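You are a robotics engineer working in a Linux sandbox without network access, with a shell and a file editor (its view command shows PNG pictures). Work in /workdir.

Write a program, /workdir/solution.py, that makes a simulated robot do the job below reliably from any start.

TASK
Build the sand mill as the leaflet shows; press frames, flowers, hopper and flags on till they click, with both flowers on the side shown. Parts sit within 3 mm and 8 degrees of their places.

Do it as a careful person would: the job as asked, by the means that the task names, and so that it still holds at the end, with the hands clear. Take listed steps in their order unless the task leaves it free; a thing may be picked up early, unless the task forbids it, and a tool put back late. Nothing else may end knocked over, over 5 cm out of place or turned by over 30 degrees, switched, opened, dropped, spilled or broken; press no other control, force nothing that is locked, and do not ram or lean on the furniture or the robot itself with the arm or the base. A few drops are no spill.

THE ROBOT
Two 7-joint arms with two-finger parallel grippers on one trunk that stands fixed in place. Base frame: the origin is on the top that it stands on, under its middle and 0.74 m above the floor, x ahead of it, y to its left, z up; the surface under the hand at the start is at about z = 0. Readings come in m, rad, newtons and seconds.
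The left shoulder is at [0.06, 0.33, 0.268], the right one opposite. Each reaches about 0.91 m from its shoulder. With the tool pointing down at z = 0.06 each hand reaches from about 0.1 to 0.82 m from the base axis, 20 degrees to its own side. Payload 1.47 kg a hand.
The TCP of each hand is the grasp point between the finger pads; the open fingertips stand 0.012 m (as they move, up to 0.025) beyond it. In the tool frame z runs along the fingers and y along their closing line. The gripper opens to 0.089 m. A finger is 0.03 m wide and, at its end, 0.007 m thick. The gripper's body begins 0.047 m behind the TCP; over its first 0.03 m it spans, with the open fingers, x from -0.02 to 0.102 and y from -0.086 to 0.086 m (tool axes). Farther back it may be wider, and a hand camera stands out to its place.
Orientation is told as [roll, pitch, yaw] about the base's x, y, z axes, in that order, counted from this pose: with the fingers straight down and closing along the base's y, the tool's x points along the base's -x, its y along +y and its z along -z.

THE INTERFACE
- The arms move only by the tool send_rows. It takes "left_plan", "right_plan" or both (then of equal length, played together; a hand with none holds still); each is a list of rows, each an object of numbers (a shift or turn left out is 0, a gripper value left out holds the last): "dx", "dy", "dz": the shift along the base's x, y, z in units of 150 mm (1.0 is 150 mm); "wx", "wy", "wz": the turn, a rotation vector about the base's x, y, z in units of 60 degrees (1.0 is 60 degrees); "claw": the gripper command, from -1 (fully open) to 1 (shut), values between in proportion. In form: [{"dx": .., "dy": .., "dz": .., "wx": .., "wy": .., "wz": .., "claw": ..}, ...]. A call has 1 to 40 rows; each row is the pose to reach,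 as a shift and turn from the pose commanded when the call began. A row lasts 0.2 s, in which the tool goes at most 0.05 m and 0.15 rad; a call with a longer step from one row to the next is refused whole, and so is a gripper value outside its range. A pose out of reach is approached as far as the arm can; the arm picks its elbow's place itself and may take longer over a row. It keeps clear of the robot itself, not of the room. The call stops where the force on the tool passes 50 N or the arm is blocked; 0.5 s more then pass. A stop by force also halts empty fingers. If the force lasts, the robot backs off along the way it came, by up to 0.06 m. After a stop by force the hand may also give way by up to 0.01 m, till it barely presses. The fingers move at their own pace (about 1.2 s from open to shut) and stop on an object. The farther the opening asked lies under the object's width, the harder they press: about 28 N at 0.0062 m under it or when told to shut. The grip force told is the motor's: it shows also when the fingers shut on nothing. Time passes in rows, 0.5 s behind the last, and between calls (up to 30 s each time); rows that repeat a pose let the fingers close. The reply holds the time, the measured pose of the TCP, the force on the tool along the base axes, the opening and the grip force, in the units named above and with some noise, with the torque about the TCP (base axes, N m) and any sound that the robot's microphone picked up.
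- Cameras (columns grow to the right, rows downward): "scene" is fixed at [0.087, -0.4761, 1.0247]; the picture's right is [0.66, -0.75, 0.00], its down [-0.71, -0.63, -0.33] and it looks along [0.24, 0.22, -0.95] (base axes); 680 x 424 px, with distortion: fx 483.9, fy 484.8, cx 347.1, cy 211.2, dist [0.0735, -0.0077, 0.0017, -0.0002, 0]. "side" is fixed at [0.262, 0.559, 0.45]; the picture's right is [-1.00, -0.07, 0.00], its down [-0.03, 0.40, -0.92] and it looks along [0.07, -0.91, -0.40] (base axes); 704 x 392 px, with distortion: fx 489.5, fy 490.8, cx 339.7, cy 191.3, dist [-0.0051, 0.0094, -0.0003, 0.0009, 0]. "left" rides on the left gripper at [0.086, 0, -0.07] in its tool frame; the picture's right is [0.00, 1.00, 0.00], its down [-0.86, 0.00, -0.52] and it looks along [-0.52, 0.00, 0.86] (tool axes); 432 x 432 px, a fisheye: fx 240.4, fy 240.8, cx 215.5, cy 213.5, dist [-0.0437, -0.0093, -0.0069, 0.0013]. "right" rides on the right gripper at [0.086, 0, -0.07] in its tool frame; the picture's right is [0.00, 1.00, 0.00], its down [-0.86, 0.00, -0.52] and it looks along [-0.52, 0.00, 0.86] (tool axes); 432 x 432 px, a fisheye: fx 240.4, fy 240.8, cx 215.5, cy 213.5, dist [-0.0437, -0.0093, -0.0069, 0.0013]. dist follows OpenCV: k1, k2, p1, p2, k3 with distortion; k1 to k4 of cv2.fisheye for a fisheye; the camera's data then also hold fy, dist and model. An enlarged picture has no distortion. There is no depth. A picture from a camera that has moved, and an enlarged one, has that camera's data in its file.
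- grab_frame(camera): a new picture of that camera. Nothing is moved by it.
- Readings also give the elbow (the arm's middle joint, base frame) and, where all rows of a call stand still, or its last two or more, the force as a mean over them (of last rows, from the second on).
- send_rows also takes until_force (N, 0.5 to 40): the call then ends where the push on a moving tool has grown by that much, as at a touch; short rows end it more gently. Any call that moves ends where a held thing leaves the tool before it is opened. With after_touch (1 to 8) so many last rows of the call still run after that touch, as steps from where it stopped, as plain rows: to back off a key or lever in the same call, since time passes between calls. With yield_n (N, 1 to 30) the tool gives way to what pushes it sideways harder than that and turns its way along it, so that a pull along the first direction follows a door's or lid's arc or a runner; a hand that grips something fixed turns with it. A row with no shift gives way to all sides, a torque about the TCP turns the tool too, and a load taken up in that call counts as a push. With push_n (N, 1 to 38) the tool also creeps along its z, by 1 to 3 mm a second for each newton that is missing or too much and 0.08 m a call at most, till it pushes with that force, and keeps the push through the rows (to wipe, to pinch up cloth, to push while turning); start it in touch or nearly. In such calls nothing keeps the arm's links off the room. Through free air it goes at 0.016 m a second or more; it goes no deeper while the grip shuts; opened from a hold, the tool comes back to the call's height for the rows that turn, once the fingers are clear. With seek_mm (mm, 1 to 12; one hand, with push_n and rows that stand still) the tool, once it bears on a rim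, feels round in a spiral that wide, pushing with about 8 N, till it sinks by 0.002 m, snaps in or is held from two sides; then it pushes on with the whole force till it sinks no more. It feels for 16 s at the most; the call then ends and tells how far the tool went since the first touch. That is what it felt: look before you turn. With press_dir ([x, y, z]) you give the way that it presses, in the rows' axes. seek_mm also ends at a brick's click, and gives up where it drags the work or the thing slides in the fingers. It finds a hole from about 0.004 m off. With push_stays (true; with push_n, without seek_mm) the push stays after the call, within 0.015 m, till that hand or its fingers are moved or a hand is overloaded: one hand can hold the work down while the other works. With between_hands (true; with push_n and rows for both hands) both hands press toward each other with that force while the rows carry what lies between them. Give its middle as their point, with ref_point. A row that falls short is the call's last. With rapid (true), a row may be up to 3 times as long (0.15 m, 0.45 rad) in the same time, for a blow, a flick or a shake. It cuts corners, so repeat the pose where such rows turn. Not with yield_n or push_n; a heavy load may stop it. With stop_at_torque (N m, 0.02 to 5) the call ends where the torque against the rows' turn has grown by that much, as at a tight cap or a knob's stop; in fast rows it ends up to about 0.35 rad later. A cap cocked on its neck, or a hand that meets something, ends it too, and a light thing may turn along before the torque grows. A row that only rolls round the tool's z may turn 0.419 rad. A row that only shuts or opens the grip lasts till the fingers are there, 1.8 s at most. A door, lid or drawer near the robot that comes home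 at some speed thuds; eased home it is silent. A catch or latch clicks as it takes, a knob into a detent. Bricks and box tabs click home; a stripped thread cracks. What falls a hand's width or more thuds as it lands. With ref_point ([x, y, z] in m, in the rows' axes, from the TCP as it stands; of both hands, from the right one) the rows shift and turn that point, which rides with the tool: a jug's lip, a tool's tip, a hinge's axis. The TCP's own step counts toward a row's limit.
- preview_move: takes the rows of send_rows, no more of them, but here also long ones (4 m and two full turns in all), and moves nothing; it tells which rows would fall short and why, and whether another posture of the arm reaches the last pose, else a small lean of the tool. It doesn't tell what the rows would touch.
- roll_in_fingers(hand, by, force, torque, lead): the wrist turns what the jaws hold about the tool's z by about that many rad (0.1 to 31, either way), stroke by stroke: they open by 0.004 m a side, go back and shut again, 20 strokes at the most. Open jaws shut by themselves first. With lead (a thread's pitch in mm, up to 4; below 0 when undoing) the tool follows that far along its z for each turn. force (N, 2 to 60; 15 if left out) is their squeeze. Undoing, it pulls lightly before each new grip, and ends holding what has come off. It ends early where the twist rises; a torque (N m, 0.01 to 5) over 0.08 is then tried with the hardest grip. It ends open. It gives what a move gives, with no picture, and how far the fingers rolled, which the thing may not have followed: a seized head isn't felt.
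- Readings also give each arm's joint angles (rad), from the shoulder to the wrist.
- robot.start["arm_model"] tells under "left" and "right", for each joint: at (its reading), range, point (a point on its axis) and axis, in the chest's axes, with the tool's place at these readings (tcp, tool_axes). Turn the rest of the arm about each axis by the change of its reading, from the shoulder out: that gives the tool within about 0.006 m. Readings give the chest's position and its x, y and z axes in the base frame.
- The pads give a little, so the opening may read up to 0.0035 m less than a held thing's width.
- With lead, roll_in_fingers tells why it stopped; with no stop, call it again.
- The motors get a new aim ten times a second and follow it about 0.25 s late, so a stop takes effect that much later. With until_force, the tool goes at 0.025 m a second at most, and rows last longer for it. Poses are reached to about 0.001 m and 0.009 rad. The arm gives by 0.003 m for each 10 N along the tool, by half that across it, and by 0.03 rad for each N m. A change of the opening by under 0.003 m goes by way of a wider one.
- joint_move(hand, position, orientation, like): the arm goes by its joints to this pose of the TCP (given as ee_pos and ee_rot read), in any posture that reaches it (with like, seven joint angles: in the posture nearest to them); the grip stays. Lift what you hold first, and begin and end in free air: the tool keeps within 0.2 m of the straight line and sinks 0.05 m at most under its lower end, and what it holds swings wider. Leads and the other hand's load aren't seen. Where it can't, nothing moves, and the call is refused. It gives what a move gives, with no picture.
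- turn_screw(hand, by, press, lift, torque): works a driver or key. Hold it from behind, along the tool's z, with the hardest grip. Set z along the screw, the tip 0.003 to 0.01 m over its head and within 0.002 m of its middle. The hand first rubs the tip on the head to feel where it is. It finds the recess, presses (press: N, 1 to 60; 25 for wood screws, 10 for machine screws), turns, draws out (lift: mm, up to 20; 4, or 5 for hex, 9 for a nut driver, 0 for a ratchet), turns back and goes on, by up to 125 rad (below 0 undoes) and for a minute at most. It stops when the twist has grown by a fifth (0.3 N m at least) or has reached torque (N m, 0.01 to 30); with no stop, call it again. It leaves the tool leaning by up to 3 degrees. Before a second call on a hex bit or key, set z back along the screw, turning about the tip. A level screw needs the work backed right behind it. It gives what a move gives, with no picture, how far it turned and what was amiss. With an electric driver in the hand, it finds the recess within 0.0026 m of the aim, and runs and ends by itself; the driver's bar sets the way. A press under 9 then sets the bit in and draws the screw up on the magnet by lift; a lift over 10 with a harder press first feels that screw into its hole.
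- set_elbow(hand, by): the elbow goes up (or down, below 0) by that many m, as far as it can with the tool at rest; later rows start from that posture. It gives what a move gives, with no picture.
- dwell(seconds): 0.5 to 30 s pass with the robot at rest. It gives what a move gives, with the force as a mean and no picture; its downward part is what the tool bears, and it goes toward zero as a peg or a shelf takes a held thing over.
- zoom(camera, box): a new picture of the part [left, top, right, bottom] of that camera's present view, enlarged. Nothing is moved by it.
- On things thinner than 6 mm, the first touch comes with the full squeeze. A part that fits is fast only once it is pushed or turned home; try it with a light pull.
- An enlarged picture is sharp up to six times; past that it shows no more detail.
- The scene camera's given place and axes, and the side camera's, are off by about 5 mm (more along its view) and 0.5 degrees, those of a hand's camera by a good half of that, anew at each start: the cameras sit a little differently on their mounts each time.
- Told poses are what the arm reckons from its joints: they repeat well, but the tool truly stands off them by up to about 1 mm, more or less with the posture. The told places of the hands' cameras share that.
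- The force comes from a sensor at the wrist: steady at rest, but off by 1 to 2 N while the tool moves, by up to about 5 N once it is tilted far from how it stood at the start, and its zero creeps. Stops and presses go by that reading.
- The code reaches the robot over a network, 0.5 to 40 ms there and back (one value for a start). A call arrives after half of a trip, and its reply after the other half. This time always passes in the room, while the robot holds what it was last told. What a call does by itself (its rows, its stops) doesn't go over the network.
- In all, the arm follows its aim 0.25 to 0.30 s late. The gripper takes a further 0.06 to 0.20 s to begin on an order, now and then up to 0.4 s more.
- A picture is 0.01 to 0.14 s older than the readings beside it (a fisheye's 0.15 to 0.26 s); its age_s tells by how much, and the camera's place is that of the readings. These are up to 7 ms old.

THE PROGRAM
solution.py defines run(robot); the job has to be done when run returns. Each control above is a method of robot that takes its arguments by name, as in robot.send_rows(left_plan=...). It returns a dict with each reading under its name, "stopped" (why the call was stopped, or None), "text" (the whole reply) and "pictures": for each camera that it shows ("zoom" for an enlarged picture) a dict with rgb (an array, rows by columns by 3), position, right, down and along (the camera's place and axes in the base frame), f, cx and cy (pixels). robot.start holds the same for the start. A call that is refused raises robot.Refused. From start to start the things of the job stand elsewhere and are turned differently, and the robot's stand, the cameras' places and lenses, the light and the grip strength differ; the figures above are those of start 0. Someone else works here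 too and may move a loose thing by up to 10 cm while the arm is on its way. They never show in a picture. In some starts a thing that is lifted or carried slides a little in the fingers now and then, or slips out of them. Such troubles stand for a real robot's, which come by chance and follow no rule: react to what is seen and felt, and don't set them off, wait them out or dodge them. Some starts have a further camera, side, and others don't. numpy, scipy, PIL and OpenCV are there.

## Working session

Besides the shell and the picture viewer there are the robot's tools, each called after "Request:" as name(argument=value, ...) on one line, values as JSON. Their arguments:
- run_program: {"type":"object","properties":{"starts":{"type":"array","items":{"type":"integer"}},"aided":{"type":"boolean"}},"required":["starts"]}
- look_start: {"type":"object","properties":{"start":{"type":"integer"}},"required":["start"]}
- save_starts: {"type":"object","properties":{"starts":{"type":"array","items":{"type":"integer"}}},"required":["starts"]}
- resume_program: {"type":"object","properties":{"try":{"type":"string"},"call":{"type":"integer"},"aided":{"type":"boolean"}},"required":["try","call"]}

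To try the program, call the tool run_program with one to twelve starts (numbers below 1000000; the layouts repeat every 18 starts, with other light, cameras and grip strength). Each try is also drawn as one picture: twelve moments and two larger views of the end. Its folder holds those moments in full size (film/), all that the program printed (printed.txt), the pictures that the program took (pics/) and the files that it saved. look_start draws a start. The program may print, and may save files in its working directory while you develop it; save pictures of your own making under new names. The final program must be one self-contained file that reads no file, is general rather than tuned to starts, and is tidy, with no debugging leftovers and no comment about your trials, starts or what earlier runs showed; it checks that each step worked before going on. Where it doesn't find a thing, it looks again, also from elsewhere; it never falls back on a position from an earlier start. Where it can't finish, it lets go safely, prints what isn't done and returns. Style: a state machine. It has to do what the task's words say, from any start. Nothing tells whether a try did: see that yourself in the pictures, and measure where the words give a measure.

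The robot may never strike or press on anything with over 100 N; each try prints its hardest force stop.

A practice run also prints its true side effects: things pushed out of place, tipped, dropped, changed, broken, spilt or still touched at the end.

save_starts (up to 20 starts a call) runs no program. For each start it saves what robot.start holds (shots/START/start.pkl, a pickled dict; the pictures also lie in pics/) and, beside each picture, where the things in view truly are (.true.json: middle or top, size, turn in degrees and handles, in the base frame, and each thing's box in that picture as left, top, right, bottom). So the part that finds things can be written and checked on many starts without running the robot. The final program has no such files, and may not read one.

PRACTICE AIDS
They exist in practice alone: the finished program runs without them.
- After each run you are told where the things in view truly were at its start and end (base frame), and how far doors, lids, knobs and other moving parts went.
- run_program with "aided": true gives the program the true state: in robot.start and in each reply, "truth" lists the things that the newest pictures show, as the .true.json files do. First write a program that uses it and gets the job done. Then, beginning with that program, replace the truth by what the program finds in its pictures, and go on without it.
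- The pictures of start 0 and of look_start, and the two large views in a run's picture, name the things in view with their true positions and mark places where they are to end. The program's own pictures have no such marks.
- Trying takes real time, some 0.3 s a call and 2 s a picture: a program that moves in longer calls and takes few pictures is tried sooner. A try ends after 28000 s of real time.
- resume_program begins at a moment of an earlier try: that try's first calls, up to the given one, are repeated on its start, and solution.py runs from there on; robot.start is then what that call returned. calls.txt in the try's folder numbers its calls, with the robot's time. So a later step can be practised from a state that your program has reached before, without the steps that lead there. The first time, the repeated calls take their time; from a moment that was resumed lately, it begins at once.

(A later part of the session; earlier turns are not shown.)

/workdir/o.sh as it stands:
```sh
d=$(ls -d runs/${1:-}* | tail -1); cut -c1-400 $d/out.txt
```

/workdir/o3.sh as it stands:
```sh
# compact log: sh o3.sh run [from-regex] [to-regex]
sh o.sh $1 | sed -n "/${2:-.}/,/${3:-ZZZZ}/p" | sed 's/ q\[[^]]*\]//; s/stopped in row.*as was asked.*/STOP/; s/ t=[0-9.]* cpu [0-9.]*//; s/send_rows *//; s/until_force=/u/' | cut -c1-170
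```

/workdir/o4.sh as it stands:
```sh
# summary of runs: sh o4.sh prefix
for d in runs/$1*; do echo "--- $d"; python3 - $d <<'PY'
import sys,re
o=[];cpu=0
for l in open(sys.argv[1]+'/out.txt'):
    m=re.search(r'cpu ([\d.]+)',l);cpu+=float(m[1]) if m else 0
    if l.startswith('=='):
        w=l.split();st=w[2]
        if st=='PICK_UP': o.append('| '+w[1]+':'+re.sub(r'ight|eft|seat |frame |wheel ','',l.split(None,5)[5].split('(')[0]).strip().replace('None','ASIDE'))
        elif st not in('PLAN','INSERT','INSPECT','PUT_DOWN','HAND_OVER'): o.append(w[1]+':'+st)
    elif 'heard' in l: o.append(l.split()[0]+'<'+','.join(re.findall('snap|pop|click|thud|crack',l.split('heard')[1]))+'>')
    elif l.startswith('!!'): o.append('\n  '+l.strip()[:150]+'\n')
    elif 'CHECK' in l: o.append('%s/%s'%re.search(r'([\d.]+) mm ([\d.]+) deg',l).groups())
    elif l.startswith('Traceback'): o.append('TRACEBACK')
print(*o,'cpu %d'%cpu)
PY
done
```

```bash
cd /workdir && cat src/g_find.py src/e_arm.py x/why.py
```

```text
# ---------------------------------------------------------------------------
# Finding parts in wide views: by colour, then by outline, then by edges
# ---------------------------------------------------------------------------

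CELL = 8 * MM
VOLUME = lattice(np.arange(-0.2, 0.8, CELL), np.arange(-0.96, 0.8, CELL), np.arange(CELL / 2, 0.32, CELL))


def grown(mask, pixels):
    disc = cv2.getStructuringElement(cv2.MORPH_ELLIPSE, (2 * pixels + 1,) * 2)
    return cv2.dilate(mask.astype(np.uint8), disc) > 0


def laid_down(kind, T):
    """The nearest pose in which the part lies still on the table."""
    vector = min((swing(T[:3, :3] @ twin.T @ rest[2, :3], EZ) for rest in kind.rests
                  for twin in (kind.twins if kind.folds else turn(EZ * (heading(rest[2]) - heading(T[2])))[None])[:, :3, :3]),
                 key=norm)
    laid = turn(vector, apply(T, kind.middle)) @ T
    return moved(laid, -EZ * apply(laid, kind.corners)[:, 2].min())


def body_of(part, slack=3):
    """A part as a body for a fit. If it seems to lie on the table or stand in its holder, it is kept there."""
    if part.in_holder:
        upright = turn(swing(part.pose[:3, 2], EZ), part.middle) @ part.pose
        upright[2, 3] = HELD_AT[part.kind]
        return Body([(part.kind, upright)], (slack, slack, 0.5, 1.5, 1.5, 2 * slack))
    laid = laid_down(part.kind, part.pose)
    off = np.abs(apply(laid, part.kind.corners) - apply(part.pose, part.kind.corners)).max()
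    if off < (15 if part.kind is BASE else 1.5 if part.kind is FLAG else 4) * MM:
        return Body([(part.kind, laid)], (slack, slack, 0.2, 0.1, 0.1, slack))
    return Body([part.piece], (slack,) * 6)


class Patch:
    """What a view shows round a point, in cells: 1 for a kind's colour, -1 for background, 0 where it can't tell."""

    HALF = 36

    def __init__(self, view, image, point, kind):
        self.eye = view.eye
        along = unit(point - self.eye)
        axes = turn(swing(EZ, along))[:3, :3]
        cell = max(2.6 * MM, kind.radius / 18) / norm(point - self.eye)
        steps = (np.arange(-self.HALF, self.HALF, 0.5) + 0.25) * cell
        fine = view.read(image, self.eye + lattice(steps, steps, [1])[:, :, 0] @ axes.T)
        self.values = np.pad(cv2.resize(fine.astype(np.float32), None, fx=0.5, fy=0.5)[1:-1, 1:-1], 1)
        self.lens = axes / (cell, cell, 1)
        skin = kind.skin[kind.skin[:, 2] > kind.edge_points[:, 2].min() - 1 * MM]
        self.skin = skin[spread(skin, kind.radius / 18)].astype(np.float32)

    def covered(self, poses):
        maps = (poses[:, :3, :3].swapaxes(1, 2) @ self.lens).astype(np.float32)
        rays = self.skin @ maps + ((poses[:, None, :3, 3] - self.eye) @ self.lens).astype(np.float32)
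        u, v = (np.clip(rays[..., i] / rays[..., 2] + self.HALF, 0, 2 * self.HALF - 1).astype(np.int32) for i in (0, 1))
        cells = np.zeros((len(poses), *self.values.shape), bool)
        cells[np.arange(len(poses))[:, None], u, v] = True
        return cells

    def gain(self, poses):
        return self.covered(poses).reshape(len(poses), -1) @ self.values.ravel()

    def match(self, T):
        """The cells that speak for the pose, and all that speak."""
        cells = self.covered(T[None])[0]
        inside, around = self.values[cells], self.values[grown(cells, 5) & ~grown(cells, 1)]
        return np.array([inside.clip(0).sum(), np.abs(inside).clip(0.1).sum() + around.clip(0).sum()])


def outline_match(patches, T):
    """How well the pose explains the patches, from 0 to 1."""
    support, total = sum((patch.match(T) for patch in patches), np.array([0, 1]))
    return support / total


def outline_poses(kind, point, patches, support):
    """Different poses near the point, on something up to that high, that fill the patches well; the best first."""
    def placed(rests, values):
        tilts = Rotation.from_rotvec(values[:, 3:] * (1, 1, 0)) * Rotation.from_rotvec(values[:, 3:] * EZ)
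        T = rests.copy()
        T[:, :3, :3] = tilts.as_matrix() @ rests[:, :3, :3]
        T[:, :2, 3] = values[:, :2] - T[:, :2, :3] @ kind.middle
        T[:, 2, 3] = values[:, 2] - (T[:, 2, :3] @ kind.corners.T).min(1)
        return T

    rests = np.array([turn(EZ * yaw * DEG) @ rest for rest in kind.rests
                      for yaw in range(0, 360 // (kind.folds or 12) if abs(rest[2, 2]) > 0.99 else 360, 20)])
    values = np.zeros((len(rests), 6))   # x, y, the height of its lowest point, two tilts and the yaw
    values[:, :3] = point - placed(rests, values)[:, :3] @ np.r_[kind.middle, 1]
    for keep, size in ((32, 14), (20, 9), (14, 6), (10, 4), (8, 2.5), (8, 1.5)):
        brood = max(8, 400 // len(rests))
        noise = RANDOM.normal(size=(len(rests), brood, 6)) * size * (MM, MM, 0.7 * MM, 0.6 * DEG, 0.6 * DEG, DEG)
        noise *= np.linspace(0, 1, brood)[:, None] ** 0.5
        tried = values[:, None] + noise
        tried[..., 2] = tried[..., 2].clip(0, support)
        poses = placed(np.repeat(rests, brood, 0), tried.reshape(-1, 6))
        gains = sum(patch.gain(poses) for patch in patches).reshape(-1, brood)
        gains = gains - np.abs(gains) * 0.15 * np.linalg.norm(tried[..., 3:5], axis=2)
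        order = np.argsort(-gains.max(1))[:keep]
        rests, values = rests[order], tried[order, gains.argmax(1)[order]]
    poses = []
    for T in placed(rests, values):
        if all(kind.miss(T, other)[1] > 18 * DEG for other in poses):
            poses.append(T)
    return poses[:3]


def best_fit(kind, guesses, views, others, slack=4):
    """Of some rough poses, the one whose edges fit the views best, as a fitted body."""
    def merit(body):
        sunk = max(0, -apply(body.pose, kind.corners)[:, 2].min() - 2 * MM)
        upside_down = body.pose[2, 2] < -0.9
        return (body.score - 0.3 - sunk / (20 * MM) - 0.08 * upside_down) * body.points

    bodies = [body_of(Part(kind, T), slack) for T in guesses]
    for body in bodies:
        fit([body], views, others, reach=3 * MM)
    DEBUG.append([(int(math.acos(np.clip(b.pose[2,2],-1,1))/DEG), round(float(b.score),2), b.points) for b in bodies])
    return max(bodies, key=merit)


def rolled_right(T, views, others):
    """A flag's pose, rolled about its pole to where the views show the pennant."""
    rolls = np.arange(-180, 180, 4) * DEG
    gains = np.zeros(len(rolls))
    yellow = triangles_of(piece for piece in others if piece[0].colour == "yellow")
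    for view in views:
        scale = view.focal[0] * MM / norm(view.eye - T[:3, 3])
        known = grown(view.silhouette(np.r_[apply(T, POLE.triangles * MM), yellow]), math.ceil(scale))
        values = (view.mask("yellow") - 0.25) * ~(known | view.mask("dark")) / scale ** 2
        gains += [values[view.silhouette(apply(T @ turn(EZ * roll), PENNANT.triangles * MM)) > 0].sum() for roll in rolls]
    T = T @ turn(EZ * rolls[np.argmax(gains + (rolls == 0) * (10 + 0.15 * gains.max()))])
    bodies = [Body([(FLAG, T @ turn(EZ * roll * DEG))], (0.2, 0.2, 0.5, 0.2, 0.2, 10), T) for roll in (0, -4, 4, -8, 8)]
    for body in bodies:
        fit([body], views, others, 0.6 * MM)
    return max(bodies, key=lambda body: body.score).pose


def near(parts, point, distance=0.08):
    return [part.piece for part in parts if norm(part.middle - point) < part.kind.radius + distance]


def colour_share(pieces, views, cover):
    """What share of the pieces' visible skin has its own colour in the views."""
    hits = [[False]]
    for (kind, T), view in itertools.product(pieces, views):
        skin = apply(T, kind.skin[spread(kind.skin, kind.radius / 10)])
        in_shade = SHADES.get(kind.colour, kind.colour)
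        lit = skin[view.shows(skin, cover) & (view.read(view.mask("dark"), skin) == 0)]
        lit = lit[spread(unit(lit - view.eye), kind.radius / 10 / norm(skin[0] - view.eye))]
        hits.append(view.read(grown(view.mask(kind.colour) | view.mask(in_shade), 2), lit))
    return np.concatenate(hits).mean()


class Finder:
    """Finds parts in some wide views of a still scene. What has been found no longer counts as evidence."""

    def __init__(self, views, region, close_views=lambda points: []):
        self.views, self.region, self.close_views = views, region, close_views
        self.found = []
        self.taken = [np.zeros(view.labels.shape, bool) for view in views]
        indices = [np.arange(view.labels.size, dtype=np.int32).reshape(view.labels.shape) for view in views]
        self.pixels = [view.read(image, VOLUME) for view, image in zip(views, indices)]
        self.bare = self.count(~grown(~view.mask("wood"), 2) for view in views)

    def count(self, masks):
        """For each cell of the volume, in how many of the views' masks it shows."""
        return sum(mask.ravel()[pixels].astype(np.int8) for mask, pixels in zip(masks, self.pixels))

    def note(self, part):
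        self.found.append(part)
        for view, taken in zip(self.views, self.taken):
            taken |= grown(view.silhouette(triangles_of([part.piece])), 2)

    def seeds(self, kind):
        """Points where the views agree on a patch of the kind's colour, the likeliest first."""
        votes = self.count(grown(self.own(view, kind), 2) for view in self.views)
        votes = (2 * votes - 2 - 5 * self.bare).clip(0).astype(np.float32) * self.region
        plan = votes.max(2)
        blobs = ndimage.gaussian_filter(plan, 0.45 * kind.radius / CELL)
        blobs -= 1.3 * ndimage.gaussian_filter(plan, 0.9 * kind.radius / CELL)
        peaks = np.argwhere((blobs == ndimage.maximum_filter(blobs, 5)) & (blobs > 0.04))
        for i, j in sorted(peaks, key=lambda peak: -blobs[tuple(peak)])[:8]:
            window = np.s_[max(0, i - 3):i + 4, max(0, j - 3):j + 4]
            yield np.average(VOLUME[window].reshape(-1, 3), 0, votes[window].ravel() ** 4 + 1e-6)

    def own(self, view, kind):
        """Where the view shows that kind's colour, other than as a fringe or on parts found so far."""
        alike = {"red": ("red", "pink", "orange"), "yellow": ("yellow", "pink")}.get(kind.colour, [kind.colour])
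        known = grown(view.silhouette(triangles_of(p.piece for p in self.found if p.kind.colour in alike)), 2)
        return ndimage.binary_opening(view.mask(kind.colour), np.ones((2, 2))) & ~known

    def evidence(self, kind, point):
        """The views that show most of the kind's colour round the point, and their patches."""
        patches = {}
        for view, taken in zip(self.views, self.taken):
            own, wood = self.own(view, kind), view.mask("wood")
            fringe = grown(own, 1) & ~own
            background = np.where(wood | view.mask("other"), 1.0, 0.15) * ~(own | fringe | taken)
            patches[view] = Patch(view, own + 0.5 * (fringe & ~wood) - background, point, kind)
        amounts = {view: patch.values[24:-24, 24:-24].clip(0).sum() for view, patch in patches.items()}
        views = sorted(filter(amounts.get, patches), key=lambda view: -amounts[view] / norm(view.eye - point) ** 3)[:4]
        return views, [patches[view] for view in views]

    def confirms(self, part, others):
        """Whether the views still show the part in its place."""
        return colour_share([part.piece], self.views, triangles_of([part.piece] + near(others, part.middle, 0.15))) > 0.6

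    def find(self, kind):
        """One more part of that kind, or None."""
        candidates = []
        for point in self.seeds(kind):
            views, patches = self.evidence(kind, point)
            if len(views) >= 2:
                under = [part.skin[np.linalg.norm(part.skin - point, axis=1) < kind.radius, 2] for part in self.found]
                guesses = outline_poses(kind, point, patches, max(np.concatenate([[24 * MM], *under])))
                candidates.append((outline_match(patches, guesses[0]), guesses, views, patches, point))
                if candidates[-1][0] > 0.85:
                    break
        for match, guesses, views, patches, point in sorted(candidates, key=lambda candidate: -candidate[0])[:3]:
            if match > 0.4:
                close = self.close_views(apply(guesses[0], kind.corners))
                body = best_fit(kind, guesses, close + views[:4 - len(close)], near(self.found, point))
                DEBUG.append((round(float(match), 2), round(float(outline_match(patches, body.pose)), 2)))
                part = Part(kind, rolled_right(body.pose, close + views, near(self.found, point)) if kind is FLAG else body.pose)
                allowance = 0.1 * part.in_holder
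                if body.score > 0.45 - allowance and body.score + outline_match(patches, part.pose) > 1.1 - 2 * allowance:
                    self.note(part)
                    return part
        return None

    def leaflet(self, base):
        """The leaflet, which leans somewhere behind the base."""
        places = lattice(np.arange(0.3, 0.7, 0.01), base.middle[1] + np.arange(-0.3, 0.3, 0.015), [0]).reshape(-1, 1, 3)
        points = places + LEAFLET.skin[spread(LEAFLET.skin, 30 * MM)]
        votes = sum(view.read(view.mask("white") - 2.0 * view.mask("wood") - 0.5 * view.mask("other"), points)
                    for view in self.views)
        body = Body([(LEAFLET, pose(places[votes.sum(1).argmax(), 0]))], (15, 15, 0.1, 0.1, 0.1, 6))
        fit([body], self.views, reach=15 * MM)
        return Part(LEAFLET, body.pose)

    def clutter(self, low, high):
        """Points on the hull of all else that stands on the table between two corners."""
        filled = (self.bare == 0) & (self.count(self.taken) == 0) & (sum(pixels > 0 for pixels in self.pixels) > 0)
        filled &= ((VOLUME[..., :2] > low) & (VOLUME[..., :2] < high)).all(-1)
        filled[..., 0] = ndimage.binary_opening(filled[..., 0], np.ones((3, 3)))
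        filled = np.logical_and.accumulate(filled, 2)
        return VOLUME[filled & ~ndimage.binary_erosion(filled, border_value=1)]


DEBUG = []
# ---------------------------------------------------------------------------
# The robot's shape and kinematics
# ---------------------------------------------------------------------------

WIDE_OPEN = 88.8 * MM
# Boxes in mm (x, y and z, each from and to). A finger's count from its pad's tip, the others from the TCP.
FINGER_BOXES = np.array([(-15, 15, 0, 7, -38, 0), (-9, 9, 0, 12, -38, -10), (-15, 15, 3, 19, -54, -38),
                         (-10, 10, 10, 34, -69, -48)])
PALM_BOXES = np.array([(-22, 22, -53, 53, -77, -47), (-32, 32, -53, 53, -110, -77), (-39, 39, -50, 50, -150, -110),
                       (66, 104, -16, 16, -100, -58), (30, 80, -6, 6, -120, -85)])
JOINT_GIVE = np.array([0.8, 0.8, 1.2, 1.4, 1.4, 1.2, 1.2]) * 1e-3   # rad for each N m
# Balls in the base frame (centre and radius) that hold the stand between the arms.
TRUNK_BALLS = np.array([(0, 0, 0.02, 0.055), (0, 0, 0.06, 0.055), (0, 0, 0.1, 0.045), (0.045, 0, 0.105, 0.04),
                        *((-0.015 - 0.012 * i, 0, 0.14 + 0.04 * i, 0.035) for i in range(16))])


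def tip_reach(width):
    """How far the fingertips stand beyond the TCP: their linkage swings on an arc."""
    return math.sqrt((55 * MM) ** 2 - (width / 2 - 8.9 * MM) ** 2) - 30 * MM


def fingers_mesh():
    """The open fingers as the hand's own camera sees them."""
    tip = tip_reach(WIDE_OPEN) / MM
    pads = prism(oblong(15, 3.5), tip - 36, tip).copies((0,), (-49.1, 49.1))
    return pads + prism(oblong(9, 2), tip - 36, tip - 10).copies((0,), (-54.6, 54.6))


FINGERS = Kind("fingers", "dark", fingers_mesh(), 2, [])


def gripper_boxes(width):
    """The gripper at that opening as boxes in the tool frame: n x 3 axes x (from, to)."""
    finger = FINGER_BOXES.reshape(-1, 3, 2) * MM + np.array([0, width / 2, tip_reach(width)])[:, None]
    other = finger.copy()
    other[:, 1] = -finger[:, 1, ::-1]
    links = np.array([(-10, 10), (-42, 42), (-85, -44)]) * MM + np.outer(EY, (-width / 2, width / 2))
    return np.concatenate([finger, other, [links], PALM_BOXES.reshape(-1, 3, 2) * MM])


def box_corners(boxes):
    return np.array([corner for box in boxes for corner in itertools.product(*box)])


def box_triangles(boxes, margin=0.0):
    return np.concatenate([
        prism(oblong(*(np.ptp(box[:2], axis=1) / 2 + margin)) + box[:2].mean(1), box[2, 0] - margin,
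              box[2, 1] + margin).triangles for box in boxes])


def box_balls(boxes, size):
    """Balls that fill the boxes, one for each cell of about that size."""
    balls = []
    for box in boxes:
        cells = np.ceil(np.ptp(box, axis=1) / size - 1e-6).astype(int)
        side = np.ptp(box, axis=1) / cells
        centres = box[:, 0] + (np.indices(cells).reshape(3, -1).T + 0.5) * side
        balls.append(np.c_[centres, np.full(len(centres), 0.42 * norm(side))])
    return np.concatenate(balls)


def box_distance(boxes, points):
    """For each point, the distance to the nearest box (below 0 inside)."""
    beyond = np.abs(points[:, None] - boxes.mean(2)) - np.ptp(boxes, axis=2) / 2
    return (np.linalg.norm(np.maximum(beyond, 0), axis=2) + np.minimum(beyond.max(2), 0)).min(1)


def balls_at(T, balls):
    """The balls at one pose or at many."""
    centres = balls[:, :3] @ T[..., :3, :3].swapaxes(-1, -2) + T[..., None, :3, 3]
    return np.concatenate([centres, np.broadcast_to(balls[:, 3:], centres[..., :1].shape)], -1)


def ball_gaps(a, b):
    """The gaps between two sets of balls: ... x len(a) x len(b)."""
    p, q = a[..., :3], b[..., :3].swapaxes(-1, -2)
    squares = (p * p).sum(-1, keepdims=True) + (q * q).sum(-2, keepdims=True) - 2 * p @ q
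    return np.sqrt(np.abs(squares)) - a[..., None, 3] - b[..., None, :, 3]


class Arm:
    """One arm's kinematics. Postures are arrays of seven angles, and may come many at once."""

    def __init__(self, model, chest):
        self.known = np.array(model["at"])
        self.limits = np.array(model["range"])
        self.limits[:2] = self.limits[:2].clip([[-2.1], [-1.45]], 2.1)   # beyond these the arm folds over its own shoulder
        self.points = apply(chest, model["point"])
        self.axes = unit(np.array(model["axis"]) @ chest[:3, :3].T)
        self.tool = chest @ pose(model["tcp"], Rotation.from_matrix(np.array(model["tool_axes"]).T).as_matrix())
        self.shoulder, self.mirror = self.points[1], np.sign(self.axes[0, 2])
        self._crosses = np.array([np.cross(np.eye(3), axis) for axis in self.axes])
        self._wrap_in_balls()

    def _wrap_in_balls(self):
        shoulder, upper, elbow, wrist, flange = self.points[[1, 2, 3, 5, 6]]
        rise, side, out, across = unit(upper - shoulder), *self.axes[[1, 3, 5]] * self.mirror
        fore = self.axes[4] * np.sign(self.axes[4] @ (wrist - elbow))
        along = self.tool[:3, 2]
        balls = [(0, shoulder * [1, 1, 0] - 0.025 * EZ, 0.07)]
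        balls += [(0, shoulder * [1, 1, share], 0.055) for share in np.linspace(0.15, 1, 7)]
        balls += [(1, shoulder + side * d, 0.06) for d in (0.04, 0.08)]
        balls += [(2, shoulder + rise * a + side * d, 0.056) for a, d in ((0.06, 0.075), (0.12, 0.045), (0.18, 0.005))]
        balls += [(3, upper - 0.06 * rise, 0.054), (3, elbow, 0.056), (3, elbow - 0.06 * out, 0.056)]
        balls += [(4, (elbow + wrist - 0.24 * fore) / 2 - 0.06 * out, 0.052), (4, wrist - 0.23 * fore - 0.025 * out, 0.052)]
        balls += [(5, wrist - fore * a - across * d, r) for a, d, r in (
            (0.19, 0, 0.045), (0.145, 0.005, 0.04), (0.1, 0.035, 0.037), (0.05, 0.06, 0.04), (0, 0.055, 0.046))]
        balls += [(6, wrist, 0.05), (6, (wrist + flange - 0.095 * along) / 2, 0.047)]
        balls += [(6, flange - along * a, 0.046) for a in (0.02, 0.055, 0.09)]
        self.links = np.array([link for link, _, _ in balls])
        self.centres = np.array([[*centre, 1] for _, centre, _ in balls])
        self.radii = np.array([radius for _, _, radius in balls])

    def motions(self, postures):
        """How the foot and each link have moved from the known posture: ... x 8 x 4 x 4."""
        angles = (np.asarray(postures) - self.known)[..., None, None]
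        joints = np.zeros(angles.shape[:-2] + (4, 4))
        joints[..., :3, :3] = np.sin(angles) * self._crosses + (1 - np.cos(angles)) * (self._crosses @ self._crosses)
        joints[..., :3, 3] = -np.einsum("...ij,...j->...i", joints[..., :3, :3], self.points)
        joints += np.eye(4)
        chain = [np.broadcast_to(np.eye(4), joints[..., 0, :, :].shape)]
        for i in range(7):
            chain.append(chain[-1] @ joints[..., i, :, :])
        return np.stack(chain, -3)

    def tool_at(self, postures):
        return self.motions(postures)[..., 7, :, :] @ self.tool

    def balls(self, postures):
        centres = np.einsum("...ij,...j->...i", self.motions(postures)[..., self.links, :, :], self.centres)
        centres[..., 3] = self.radii
        return centres

    def twists(self, links):
        """How the tool shifts and turns with each joint: ... x 7 x 6."""
        joints, tcp = links[..., :7, :3, :], (links[..., 7:, :, :] @ self.tool)[..., :3, 3]
        axes = (joints[..., :3] @ self.axes[..., None])[..., 0]
        points = (joints[..., :3] @ self.points[..., None])[..., 0] + joints[..., 3]
        return np.concatenate([np.cross(axes, tcp - points), axes], -1)

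    def give(self, posture, force, lever):
        """The shift and turn by which the tool yields to a force that acts so far from the TCP."""
        links = self.motions(posture)
        J, along = self.twists(links), (links[7] @ self.tool)[:3, 2]
        wrench = np.r_[force, np.cross(lever, force)]
        yielding = J.T @ (JOINT_GIVE * (J @ wrench)) + wrench * np.repeat([0.17 * MM, 0.022], 3)
        return yielding[:3] + 0.11 * MM * along * (along @ force), yielding[3:]

    def solve(self, goals, seeds, elbow_freedom=1.0):
        """Postures near the seeds that reach the goals, and which of them do so within the joints' ranges."""
        q = np.array(seeds, float)
        freedom = np.array([1, 1, elbow_freedom, 1, 1, 1, 1])
        for _ in range(14):
            links = self.motions(q)
            tools = links[:, 7] @ self.tool
            miss = np.c_[goals[..., :3, 3] - tools[:, :3, 3],
                         0.3 * rotvec(goals[..., :3, :3] @ tools[:, :3, :3].swapaxes(1, 2))]
            if np.abs(miss).max() < 1e-4:
                break
            J = self.twists(links) * np.repeat([1, 0.3], 3) * freedom[:, None]
            step = (J @ np.linalg.solve(J.swapaxes(1, 2) @ J + 1e-4 * np.eye(6), miss[..., None]))[..., 0] * freedom
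            q += step / np.maximum(1, np.abs(step).max(1, keepdims=True) / 0.7)
        q[:, ::2] = wrap(q[:, ::2])
        within = ((q > self.limits[:, 0] + 0.1) & (q < self.limits[:, 1] - 0.1)).all(1)
        return q, within & (np.abs(miss).max(1) < 1e-3)

    def follow(self, posture, poses):
        """The postures that rows through these poses lead to, or None if the arm cannot follow them."""
        path = [np.asarray(posture)]
        for T in poses:
            q, good = self.solve(T, path[-1:])
            if not good[0] or np.abs(q[0] - path[-1]).max() > 0.45:
                return None
            path.append(q[0])

    def strain(self, q):
        """How awkward postures are."""
        spare = np.minimum(q - self.limits[:, 0], self.limits[:, 1] - q)
        straight_wrist = np.maximum(0, 0.45 - np.abs(q[..., 5]))
        return (0.8 * np.abs(q[..., 2]) + 0.25 * np.abs(q[..., 4]) + 0.08 * np.abs(q[..., 6]) + 3 * straight_wrist
                + 3 * np.maximum(0, 0.35 - spare).sum(-1) + 1.5 * np.maximum(0, 1.1 - q[..., 3]))

    def choices(self, goals):
        """For each of many goals nine postures, and their strains: infinite where they do not reach it."""
        way = goals[:, :3, 3] - 0.2 * goals[:, :3, 2] - self.shoulder
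        seeds = np.array([(heading(to) * self.mirror - 0.7 * elbow, 0, elbow, 2, roll, 1.2, 0)
                          for to in way for elbow in (0, -0.7, 0.7) for roll in (0, -1.6, 1.6)])
        goals = np.repeat(goals, 9, 0)
        left_over = rotvec(self.tool_at(seeds)[:, :3, :3].swapaxes(1, 2) @ goals[:, :3, :3])[:, 2]
        seeds[:, 6] = left_over * np.sign(self.axes[6] @ self.tool[:3, 2])
        q, good = self.solve(goals, seeds, elbow_freedom=0.15)
        return q.reshape(-1, 9, 7), np.where(good, self.strain(q), np.inf).reshape(-1, 9)

    def postures(self, goal):
        """The different postures that reach the goal, the easiest first."""
        (q,), (strains,) = self.choices(goal[None])
        q = q[np.argsort(strains)[:np.isfinite(strains).sum()]]
        return [p for i, p in enumerate(q) if not (np.abs(q[:i] - p).max(1, initial=0) < 0.3).any()]


import inspect,textwrap
_s=open('/workdir/src/i_move.py').read();_s=_s[_s.index('    def spare('):_s.index('    def passable')].replace('return np.concatenate(gaps, 1).min(1)','return dict(zip("wall upwall ground things avoid self1 self2".split(),[(int(min(g.min(),1)*1000),int(g.min(0).argmin())) for g in gaps]))').replace('def spare','def why')
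exec(textwrap.dedent(_s))
def explain(S,poses):
    Q=S.arm.postures(poses[0])
    if not Q: print('   no IK')
    for q in Q:
        p=S.arm.follow(q,[T for A,B in zip(poses,poses[1:]) for T in line(A,B,.03,.2)])
        print('   ',q,'nofollow'*(p is None),{k:v for k,v in why(S,q[None] if p is None else p,True).items() if v[0]<5})
```

```bash
cd /workdir && sh o4.sh 043 | grep -v "Not done" | grep -v '^ *$' | cut -c1-420
```

```text
--- runs/043_start74
0:SURVEY | 63:base r 0 
  !! PUT_DOWN: the right arm was stopped: stopped (right hand): the held thing left the tool; the commanded pose is now the measured one
 75:RECOVER 76:SURVEY | 107:base r 0 | 126:blue l 1 #154<snap> 0.5/0.3 | 160:blue l 2 #189<snap> 0.7/0.4 | 195:yellow r 3 0.7/0.1 | 227:floor l 4 0.9/0.4 | 259:teal l 5 #281<pop> #284<pop> #285<snap> 0.2/0.5 | 291:teal r 6 #318<snap> 0.2/0.2 | 324:orange r 7 0.4/0.3 | 359:roof l 8 0.6/0.4 | 392:flower r 9 0.7/0.1 #426<snap> 1.7/0.7 | 434:flower l ASIDE | 461:flower r 10 0.7/0.7 #494<snap> 
  !! INSERT: the flower did not click
 499:RECOVER #501<pop> #505<pop> 
  !! INSERT: the orange wheel is not where it was expected
 508:RECOVER 509:SURVEY #512<thud> 
  !! SURVEY: the base was not found
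 540:RECOVER 
  !! PUT_DOWN: the flower is not where it was expected
 548:RECOVER 548:SURVEY 
  !! SURVEY: the base was not found
 578:RECOVER 578:SURVEY 
  !! SURVEY: the base was not found
 606:RECOVER 606:SURVEY 
  !! SURVEY: the base was not found
 635:RECOVER 635:SURVEY 
  !! SURVEY: the base was not found
 666:RECOVER 666:SURVEY 
  !! SURVEY: the base was not found
 696:FINISH 
 cpu 115
--- runs/043_start75
0:SURVEY | 62:hopper l ASIDE 
  !! PICK_UP: the fingers did not close on the hopper
 71:RECOVER | 72:hopper r ASIDE 
  !! PICK_UP: the hopper is not where it was expected
 78:RECOVER 79:SURVEY | 108:base l 0 | 126:blue l 1 #153<snap> 0.5/0.4 | 159:blue l 2 #187<snap> 0.3/0.2 | 193:yellow r 3 0.4/0.3 | 230:floor l 4 0.6/0.2 | 262:teal l 5 #287<snap,pop> 0.3/0.3 | 293:teal r 6 #319<pop,snap> 0.2/0.2 | 325:orange r 7 0.7/0.3 | 357:flag l ASIDE | 379:roof l 8 0.7/0.2 | 408:flower l ASIDE | 426:flower r 9 0.6/0.3 #465<snap> 0.5/0.2 | 473:flower l ASIDE | 494:flower r 10 0.7/0.3 #528<snap> 
  !! INSERT: the flower did not click
 534:RECOVER #536<pop,pop> #540<snap> 
  !! INSERT: the orange wheel is not where it was expected
 543:RECOVER #544<pop> 544:SURVEY 
  !! SURVEY: the base was not found
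 575:RECOVER 
  !! PUT_DOWN: the flower is not where it was expected
 584:RECOVER 584:SURVEY | 633:teal r 5 
  !! INSERT: the floor is not where it was expected
 649:RECOVER 
  !! INSERT: the floor is not where it was expected
 655:RECOVER 656:SURVEY 
  !! SURVEY: the base was not found
 683:RECOVER | 692:teal l 5 
  !! INSERT: the floor is not where it was expected
 710:FINISH 
 cpu 137
--- runs/043_start76
0:SURVEY | 57:blue l 1 #85<snap> 0.1/0.1 | 91:blue l 2 #119<snap> 0.4/0.3 | 125:yellow l 3 0.6/0.2 | 157:floor r 4 0.6/0.3 | 188:teal l 5 #214<pop> #215<snap,pop> 0.2/0.5 | 221:teal l 6 #247<snap> 0.3/0.3 | 253:orange l 7 0.7/0.3 | 286:roof r 8 0.8/0.2 | 316:flower r 9 
  !! PICK_UP: seen from close by, the flower needs another grasp
 321:RECOVER | 322:flower r 9 
  !! PICK_UP: the right arm was stopped: stopped (right hand): the force on the tool passed its limit at 57 N (the readings are from after the stop); th
 324:RECOVER 324:SURVEY | 358:flower r 9 
  !! PICK_UP: the fingers met something on their way to the flower
 365:RECOVER | 366:flower r 9 
  !! PICK_UP: the right hand was stopped: stopped in row 2 (right hand): the force on the tool passed its limit at 60 N (the readings are from after the
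 372:RECOVER 373:SURVEY | 401:flower r 9 
  !! PICK_UP: the fingers met something on their way to the flower
 407:RECOVER | 408:flower r 9 0.7/0.4 
  !! INSERT: the flower caught on its way in
 439:RECOVER 5.0/1.4 
  !! INSERT: the flower caught on its way in
 463:RECOVER 
  !! INSERT: the yellow wheel is not where it was expected
 472:RECOVER 
  !! PUT_DOWN: the flower is not where it was expected
 484:RECOVER 484:SURVEY | 523:flower r 9 
  !! INSERT: the yellow wheel is not where it was expected
 542:FINISH 
 cpu 106
--- runs/043_start78
0:SURVEY | 55:base l 0 | 73:blue l 1 #102<snap> 0.3/0.1 | 108:blue r 2 #141<snap> 2.1/0.7 | 147:yellow r 3 0.8/0.1 | 181:floor l 4 0.7/0.5 | 212:teal l 5 #237<pop,snap,pop> 0.2/0.3 | 243:teal r 6 #270<snap> 0.3/0.3 | 276:orange r 7 0.8/0.2 | 308:roof l 8 0.7/0.7 
  !! PLAN: no way was found to fetch the flower
 339:RECOVER 339:SURVEY 
  !! PLAN: no way was found to fetch the flower
 367:RECOVER 367:SURVEY 
  !! PLAN: no way was found to fetch the flower
 392:RECOVER 392:SURVEY 
  !! PLAN: no way was found to fetch the flower
 417:RECOVER 417:SURVEY 
  !! PLAN: no way was found to fetch the flower
 442:RECOVER 442:SURVEY 
  !! PLAN: no way was found to fetch the flower
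 467:RECOVER 467:SURVEY 
  !! PLAN: no way was found to fetch the flower
 492:RECOVER 492:SURVEY 
  !! PLAN: no way was found to fetch the flower
 519:RECOVER 519:SURVEY 
  !! PLAN: no way was found to fetch the flower
 544:RECOVER 544:SURVEY 
  !! PLAN: no way was found to fetch the flower
 569:FINISH 
 cpu 415
--- runs/043_start81
0:SURVEY | 59:blue l 1 #87<snap> 0.3/0.1 | 93:blue l 2 #120<snap> 0.3/0.1 | 126:yellow r 3 0.5/0.2 | 157:floor l 4 0.6/0.5 | 188:teal l 5 #213<snap> 0.3/0.2 | 219:teal l 6 #246<snap,pop,pop> 0.2/0.1 | 252:orange r 7 0.5/0.1 | 284:roof l 8 0.4/0.0 | 316:flower r 9 1.1/0.1 #353<snap> 0.5/0.3 | 361:flower r 10 
  !! PICK_UP: seen from close by, the flower needs another grasp
 366:RECOVER | 367:flower r 10 0.5/0.8 #402<snap> 0.5/0.6 | 410:hopper l 11 #440<snap> 0.2/0.1 | 446:rake r 12 1.8/1.7 | 475:spade r 13 1.8/1.1 | 503:flag l 14 HO 0.9/0.2 #554<snap> 0.5/0.8 
  !! PLAN: no way was found to fetch the flag
 561:RECOVER 561:SURVEY 
  !! PLAN: no way was found to fetch the flag
 586:RECOVER 586:SURVEY 
  !! PLAN: no way was found to fetch the flag
 616:RECOVER 616:SURVEY 
  !! PLAN: no way was found to fetch the flag
 643:RECOVER 643:SURVEY 
  !! PLAN: no way was found to fetch the flag
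 668:RECOVER 668:SURVEY 
  !! PLAN: no way was found to fetch the orange wheel
 695:RECOVER 695:SURVEY 
  !! PLAN: no way was found to fetch the orange wheel
 726:RECOVER 726:SURVEY 
  !! PLAN: no way was found to fetch the teal frame
 755:RECOVER 755:SURVEY 
  !! PLAN: no way was found to fetch the teal frame
 784:FINISH 
 cpu 172
--- runs/043_start82
0:SURVEY | 63:roof l ASIDE | 81:sieve r ASIDE | 102:base r 0 | 120:blue r 1 #148<snap> 0.4/0.2 | 154:blue r 2 
  !! INSERT: the blue frame caught on its way in
 178:RECOVER #195<snap> 1.8/0.4 | 201:yellow r 3 0.4/0.1 | 236:floor l 4 #262<pop> 0.9/0.4 | 267:teal r 5 #293<pop,snap> 0.1/0.3 | 299:teal r 6 #326<snap> 0.1/0.3 | 332:orange r 7 
  !! PICK_UP: the fingers did not close on the orange wheel
 346:RECOVER | 347:orange r 7 
  !! PICK_UP: the fingers did not close on the orange wheel
 356:RECOVER | 357:orange r 7 
  !! PICK_UP: the fingers did not close on the orange wheel
 366:RECOVER | 367:orange r 7 
  !! PICK_UP: the fingers did not close on the orange wheel
 377:RECOVER | 378:orange r 7 
  !! PICK_UP: the fingers did not close on the orange wheel
 387:RECOVER | 388:orange r 7 
  !! PICK_UP: the fingers did not close on the orange wheel
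 398:RECOVER | 399:orange r 7 
  !! PICK_UP: the fingers did not close on the orange wheel
 408:RECOVER | 409:orange r 7 
  !! PICK_UP: the fingers did not close on the orange wheel
 418:RECOVER | 419:orange r 7 
  !! PICK_UP: the fingers did not close on the orange wheel
 429:FINISH 
 cpu 69
--- runs/043_start86
0:SURVEY | 60:base r 0 | 79:blue l 1 #105<snap> 0.3/0.4 | 111:blue l 2 #138<snap> 0.4/0.3 | 144:yellow r 3 0.7/0.1 | 179:floor l 4 HO 
  !! PICK_UP: no room to work for the left hand
 180:RECOVER 
  !! PLAN: no way was found to fetch the floor
 180:RECOVER 180:SURVEY 
  !! PLAN: no way was found to fetch the floor
 208:RECOVER 208:SURVEY 
  !! PLAN: no way was found to fetch the floor
 234:RECOVER 234:SURVEY 
  !! PLAN: no way was found to fetch the floor
 264:RECOVER 264:SURVEY 
  !! PLAN: no way was found to fetch the floor
 290:RECOVER 290:SURVEY 
  !! PLAN: no way was found to fetch the floor
 315:RECOVER 315:SURVEY 
  !! PLAN: no way was found to fetch the floor
 340:RECOVER 340:SURVEY 
  !! PLAN: no way was found to fetch the floor
 366:RECOVER 366:SURVEY 
  !! PLAN: no way was found to fetch the floor
 394:FINISH 
 cpu 582
--- runs/043_start89
0:SURVEY | 59:blue l 1 #85<snap> 0.3/0.5 | 91:blue r 2 #120<snap> 0.5/0.2 | 126:yellow r 3 1.1/0.1 | 158:floor l 4 0.6/0.2 | 189:teal l 5 #213<pop,pop> #214<snap> 0.0/0.2 | 220:teal r 6 #248<snap> 0.3/0.4 | 254:orange r 7 0.6/0.1 | 285:roof l 8 0.7/0.4 | 316:flower r ASIDE | 334:flower r 9 0.9/0.0 #371<snap> 0.3/0.8 
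  !! PLAN: no way was found to fetch the flower
 379:RECOVER 379:SURVEY 
  !! PLAN: no way was found to fetch the flower
 408:RECOVER 408:SURVEY 
  !! PLAN: no way was found to fetch the flower
 433:RECOVER 433:SURVEY 
  !! PLAN: no way was found to fetch the flower
 458:RECOVER 458:SURVEY 
  !! PLAN: no way was found to fetch the flower
 483:RECOVER 483:SURVEY 
  !! PLAN: no way was found to fetch the flower
 508:RECOVER 508:SURVEY 
  !! PLAN: no way was found to fetch the flower
 533:RECOVER 533:SURVEY 
  !! PLAN: no way was found to fetch the teal frame
 563:RECOVER 563:SURVEY 
  !! PLAN: no way was found to fetch the teal frame
 592:RECOVER 592:SURVEY 
  !! PLAN: no way was found to fetch the teal frame
 626:FINISH 
 cpu 227
```

```bash
cd /workdir && sh o.sh 043_start76 | grep FIND | head -20 | cut -c1-150; sh o.sh 043_start76 | sed -n '/== 316 PICK/,/== 324 SURVEY/p' | cut -c1-230; sh o3.sh 043_start76 '== 358 PICK' '== 373 SURVEY'; ls runs/043_start76 | head -5; ls runs/043_start76/film; ls shots/4/pics
```

```text
  FIND base (246.7 -269.9 -0.0 | 0.0 0.0 -93.4) [[(0, 0.69, 3517), (2, 0.62, 3458)], (0.95, 0.97)]
  FIND roof (373.9 -463.8 -0.3 | 0.0 -0.1 86.4) [[(0, 0.71, 5870), (0, 0.64, 5709)], [(0, 0.75, 6144), (0, 0.64, 6010)], [(0, 0.75, 6141), (0, 0.65, 6
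  FIND floor (205.7 -431.1 -0.4 | 0.3 -0.3 126.8) [[(0, 0.73, 1620), (179, 0.79, 1394)], (0.91, 0.93)]
  FIND yellow wheel (260.7 -114.5 31.8 | -90.0 1.3 -9.7) [[(89, 0.66, 995), (89, 0.42, 1014), (29, 0.39, 937)], (0.92, 0.92)]
  FIND orange wheel (134.6 -53.6 23.9 | -90.0 1.1 -151.7) [[(90, 0.73, 1344), (128, 0.35, 1344), (37, 0.35, 1284)], (0.92, 0.93)]
  FIND hopper (377.4 -325.9 -0.0 | 0.0 0.0 0.6) [[(0, 0.73, 1540), (43, 0.44, 1461), (48, 0.46, 1407)], (0.97, 0.97)]
  FIND blue frame (394.7 -58.6 15.8 | 0.2 -0.0 0.1) [[(0, 0.68, 1510), (0, 0.67, 1508), (1, 0.54, 1461)], (0.81, 0.8)]
  FIND blue frame (394.0 39.9 15.9 | -0.4 -0.0 -0.5) [[(0, 0.67, 1494), (1, 0.56, 1496), (0, 0.53, 1515)], (0.82, 0.81)]
  FIND teal frame (394.6 -8.8 15.3 | 0.1 0.0 0.0) [[(0, 0.66, 1320), (2, 0.54, 1303), (0, 0.66, 1321)], (0.85, 0.84)]
  FIND teal frame (394.9 -107.9 15.9 | 0.1 -0.1 0.1) [[(0, 0.68, 1335), (0, 0.53, 1320), (0, 0.68, 1334)], (0.8, 0.79)]
  FIND sieve (455.1 -231.6 0.2 | -0.0 -0.1 17.1) [[(0, 0.72, 790), (129, 0.52, 597), (129, 0.49, 603)], (0.99, 0.99)]
  FIND flower (270.0 -627.4 21.6 | -0.1 -0.4 30.0) [[(176, 0.7, 744), (0, 0.74, 806), (0, 0.74, 806)], (0.86, 0.82)]
  FIND flower (295.1 -566.1 21.4 | 0.3 -1.0 22.6) [[(178, 0.7, 808), (1, 0.73, 875), (1, 0.73, 876)], (0.83, 0.8)]
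  FIND spade (391.0 -560.5 3.3 | -0.4 -1.0 89.4) [[(1, 0.63, 550), (1, 0.63, 549), (2, 0.37, 526)], (0.61, 0.66)]
  FIND rake (391.9 -627.3 4.0 | -3.5 0.0 101.1) [[(1, 0.45, 1107), (3, 0.56, 1088), (1, 0.56, 1088)], (0.59, 0.46)]
  FIND flag (173.4 -606.6 5.5 | 91.5 11.0 155.6) [[(91, 0.56, 536), (91, 0.67, 547), (87, 0.57, 552)], (0.87, 0.89)]
  FIND flag (465.4 -581.7 2.7 | -106.8 85.2 -59.6) [[(91, 0.76, 694), (92, 0.6, 737), (91, 0.7, 715)], (0.85, 0.88)]
  FIND spade None [[(90, 0.23, 597), (78, 0.15, 593), (96, 0.18, 597)], (0.4, 0.4)]
  FIND rake (389.8 -626.7 3.6 | -0.0 -0.2 90.1) [[(2, 0.44, 954), (0, 0.61, 1070), (1, 0.49, 1054)], (0.54, 0.5)]
  FIND orange wheel None [[(37, 0.21, 872), (37, 0.2, 897), (124, 0.22, 720)], (0.41, 0.18)]
== 316 PICK_UP clicks 2 flower right seat 9  (295.1 -566.1 21.4 | 0.3 -1.0 22.6) lean 21 cost 4.9
   #317 t=472.9 cpu 4.0 send_rows  right (247.4 -267.3 257.9 | 0.1 0.1 -92.6) F[-0.4, 0.1, -0.3] w52.4/0
   #318 t=476.5 cpu 0.1 joint_move  right (267.5 -578.9 107.4 | 0.5 -20.9 22.1) F[0.0, 0.4, -0.6] w52.4/0 q[-1.02 -0.30 -0.03 2.76 0.55 0.72 1.27] dq 0.03
  fit33 flower s 0.80 c 0.96 n 440 v2 (294.4 -567.8 21.8 | -0.1 0.2 22.6) moved [-0.6 -1.6 -0.2 | -0.2 0.2 0.0]
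!! PICK_UP: seen from close by, the flower needs another grasp
== 321 RECOVER clicks 2
   #322 t=478.7 cpu 0.3 send_rows  right (267.2 -578.3 107.5 | 0.5 -20.8 22.3) F[0.2, 0.3, -0.5] w52.4/0
== 322 PLAN clicks 2
== 322 PICK_UP clicks 2 flower right seat 9  (270.0 -627.4 21.6 | -0.1 -0.4 30.0) lean 29 cost 5.4
   #323 t=483.2 cpu 3.6 send_rows  right (267.2 -578.3 107.5 | 0.5 -20.8 22.3) F[0.0, 0.3, -0.6] w52.4/0
   #324 t=485.9 cpu 0.1 joint_move  right (338.9 -578.0 103.5 | 7.5 -28.9 -80.9) F[4.6, -1.7, -1.8] w62.7/1 q[-0.33 0.01 0.03 2.60 1.98 -0.42 2.14] dq 0.18 stops so far: 1, the hardest at 57 N stopped (right hand): the force on th
!! PICK_UP: the right arm was stopped: stopped (right hand): the force on the tool passed its limit at 57 N (the readings are from after the stop); the commanded pose is now the measured one
== 324 RECOVER clicks 2
== 324 SURVEY clicks 2
== 358 PICK_UP clicks 2 flower right seat 9  (270.0 -627.4 21.6 | -0.1 -0.4 30.0) lean 19 cost 5.3
   #359 right (248.2 -531.9 372.7 | 0.1 13.0 0.4) F[-0.2, -0.7, -0.3] w52.4/0 stops so far: 1, the hardest at 57 N
   #360 joint_move  right (294.8 -617.2 110.2 | 1.6 -20.0 -151.0) F[-0.7, -8.8, 0.3] w53.7/3 dq 0.07 stops so far: 1, the hardest at 57 N
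   #361 dwell  stops so far: 1, the hardest at 57 N
  fit34 flower s 0.80 c 0.99 n 433 v2 (270.1 -626.6 21.6 | -0.1 -0.1 30.0) moved [0.2 0.8 -0.4 | -0.0 -0.1 0.0]
   #364 right (293.0 -619.3 100.5 | 2.6 -19.5 -150.9) F[-4.3, -0.2, 21.6] w53.7/3 stops so far: 1, the hardest at 57 N
   #365 u4 right (294.1 -621.5 100.3 | 3.5 -19.0 -151.0) F[0.0, -0.7, 0.5] w52.8/0 stops so far: 1, the hardest at 57 N STOP
!! PICK_UP: the fingers met something on their way to the flower
== 365 RECOVER clicks 2
   #366 right (295.6 -620.0 107.8 | 3.1 -18.7 -150.8) F[0.1, 0.0, -0.4] w52.4/0 stops so far: 1, the hardest at 57 N
== 366 PLAN clicks 2
== 366 PICK_UP clicks 2 flower right seat 9  (294.4 -567.8 21.8 | -0.1 0.2 22.6) lean 30 cost 5.9
   #367 right (295.5 -620.2 107.7 | 3.1 -18.7 -150.9) F[-0.1, -0.3, -0.3] w52.4/0 stops so far: 1, the hardest at 57 N
   #368 joint_move  right (336.5 -556.3 115.0 | 5.4 -31.3 -161.4) F[-5.1, -4.2, 23.4] w53.9/5 dq 0.09 stops so far: 1, the hardest at 57 N
   #369 dwell  stops so far: 1, the hardest at 57 N
  fit35 flower s 0.80 c 0.96 n 436 v2 (295.1 -565.6 21.6 | 0.1 0.0 22.6) moved [0.6 2.2 -0.4 | 0.1 0.1 -0.0]
   #372 right (337.4 -554.1 117.2 | 8.6 -30.6 -162.6) F[-1.3, -0.6, 11.3] w53.2/2 stops so far: 2, the hardest at 60 N stopped in row 2 (right hand): the force on the too
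!! PICK_UP: the right hand was stopped: stopped in row 2 (right hand): the force on the tool passed its limit at 60 N (the readings are from after the stop); the commande
== 372 RECOVER clicks 2
   #373 right (337.4 -552.3 118.0 | 3.4 -30.9 -159.9) F[-8.6, 7.8, 44.4] w53.2/2 stops so far: 2, the hardest at 60 N
== 373 SURVEY clicks 2
calls.txt
film
film.png
fit001.jpg
fit002.jpg
00_0s.png
01_42s.png
02_77s.png
03_120s.png
04_153s.png
05_215s.png
06_271s.png
07_378s.png
08_466s.png
09_643s.png
10_757s.png
11_885s.png
000_left.json
000_left.png
000_left.true.json
000_right.json
000_right.png
000_right.true.json
000_scene.json
000_scene.png
000_scene.true.json
000_side.json
000_side.png
000_side.true.json
```

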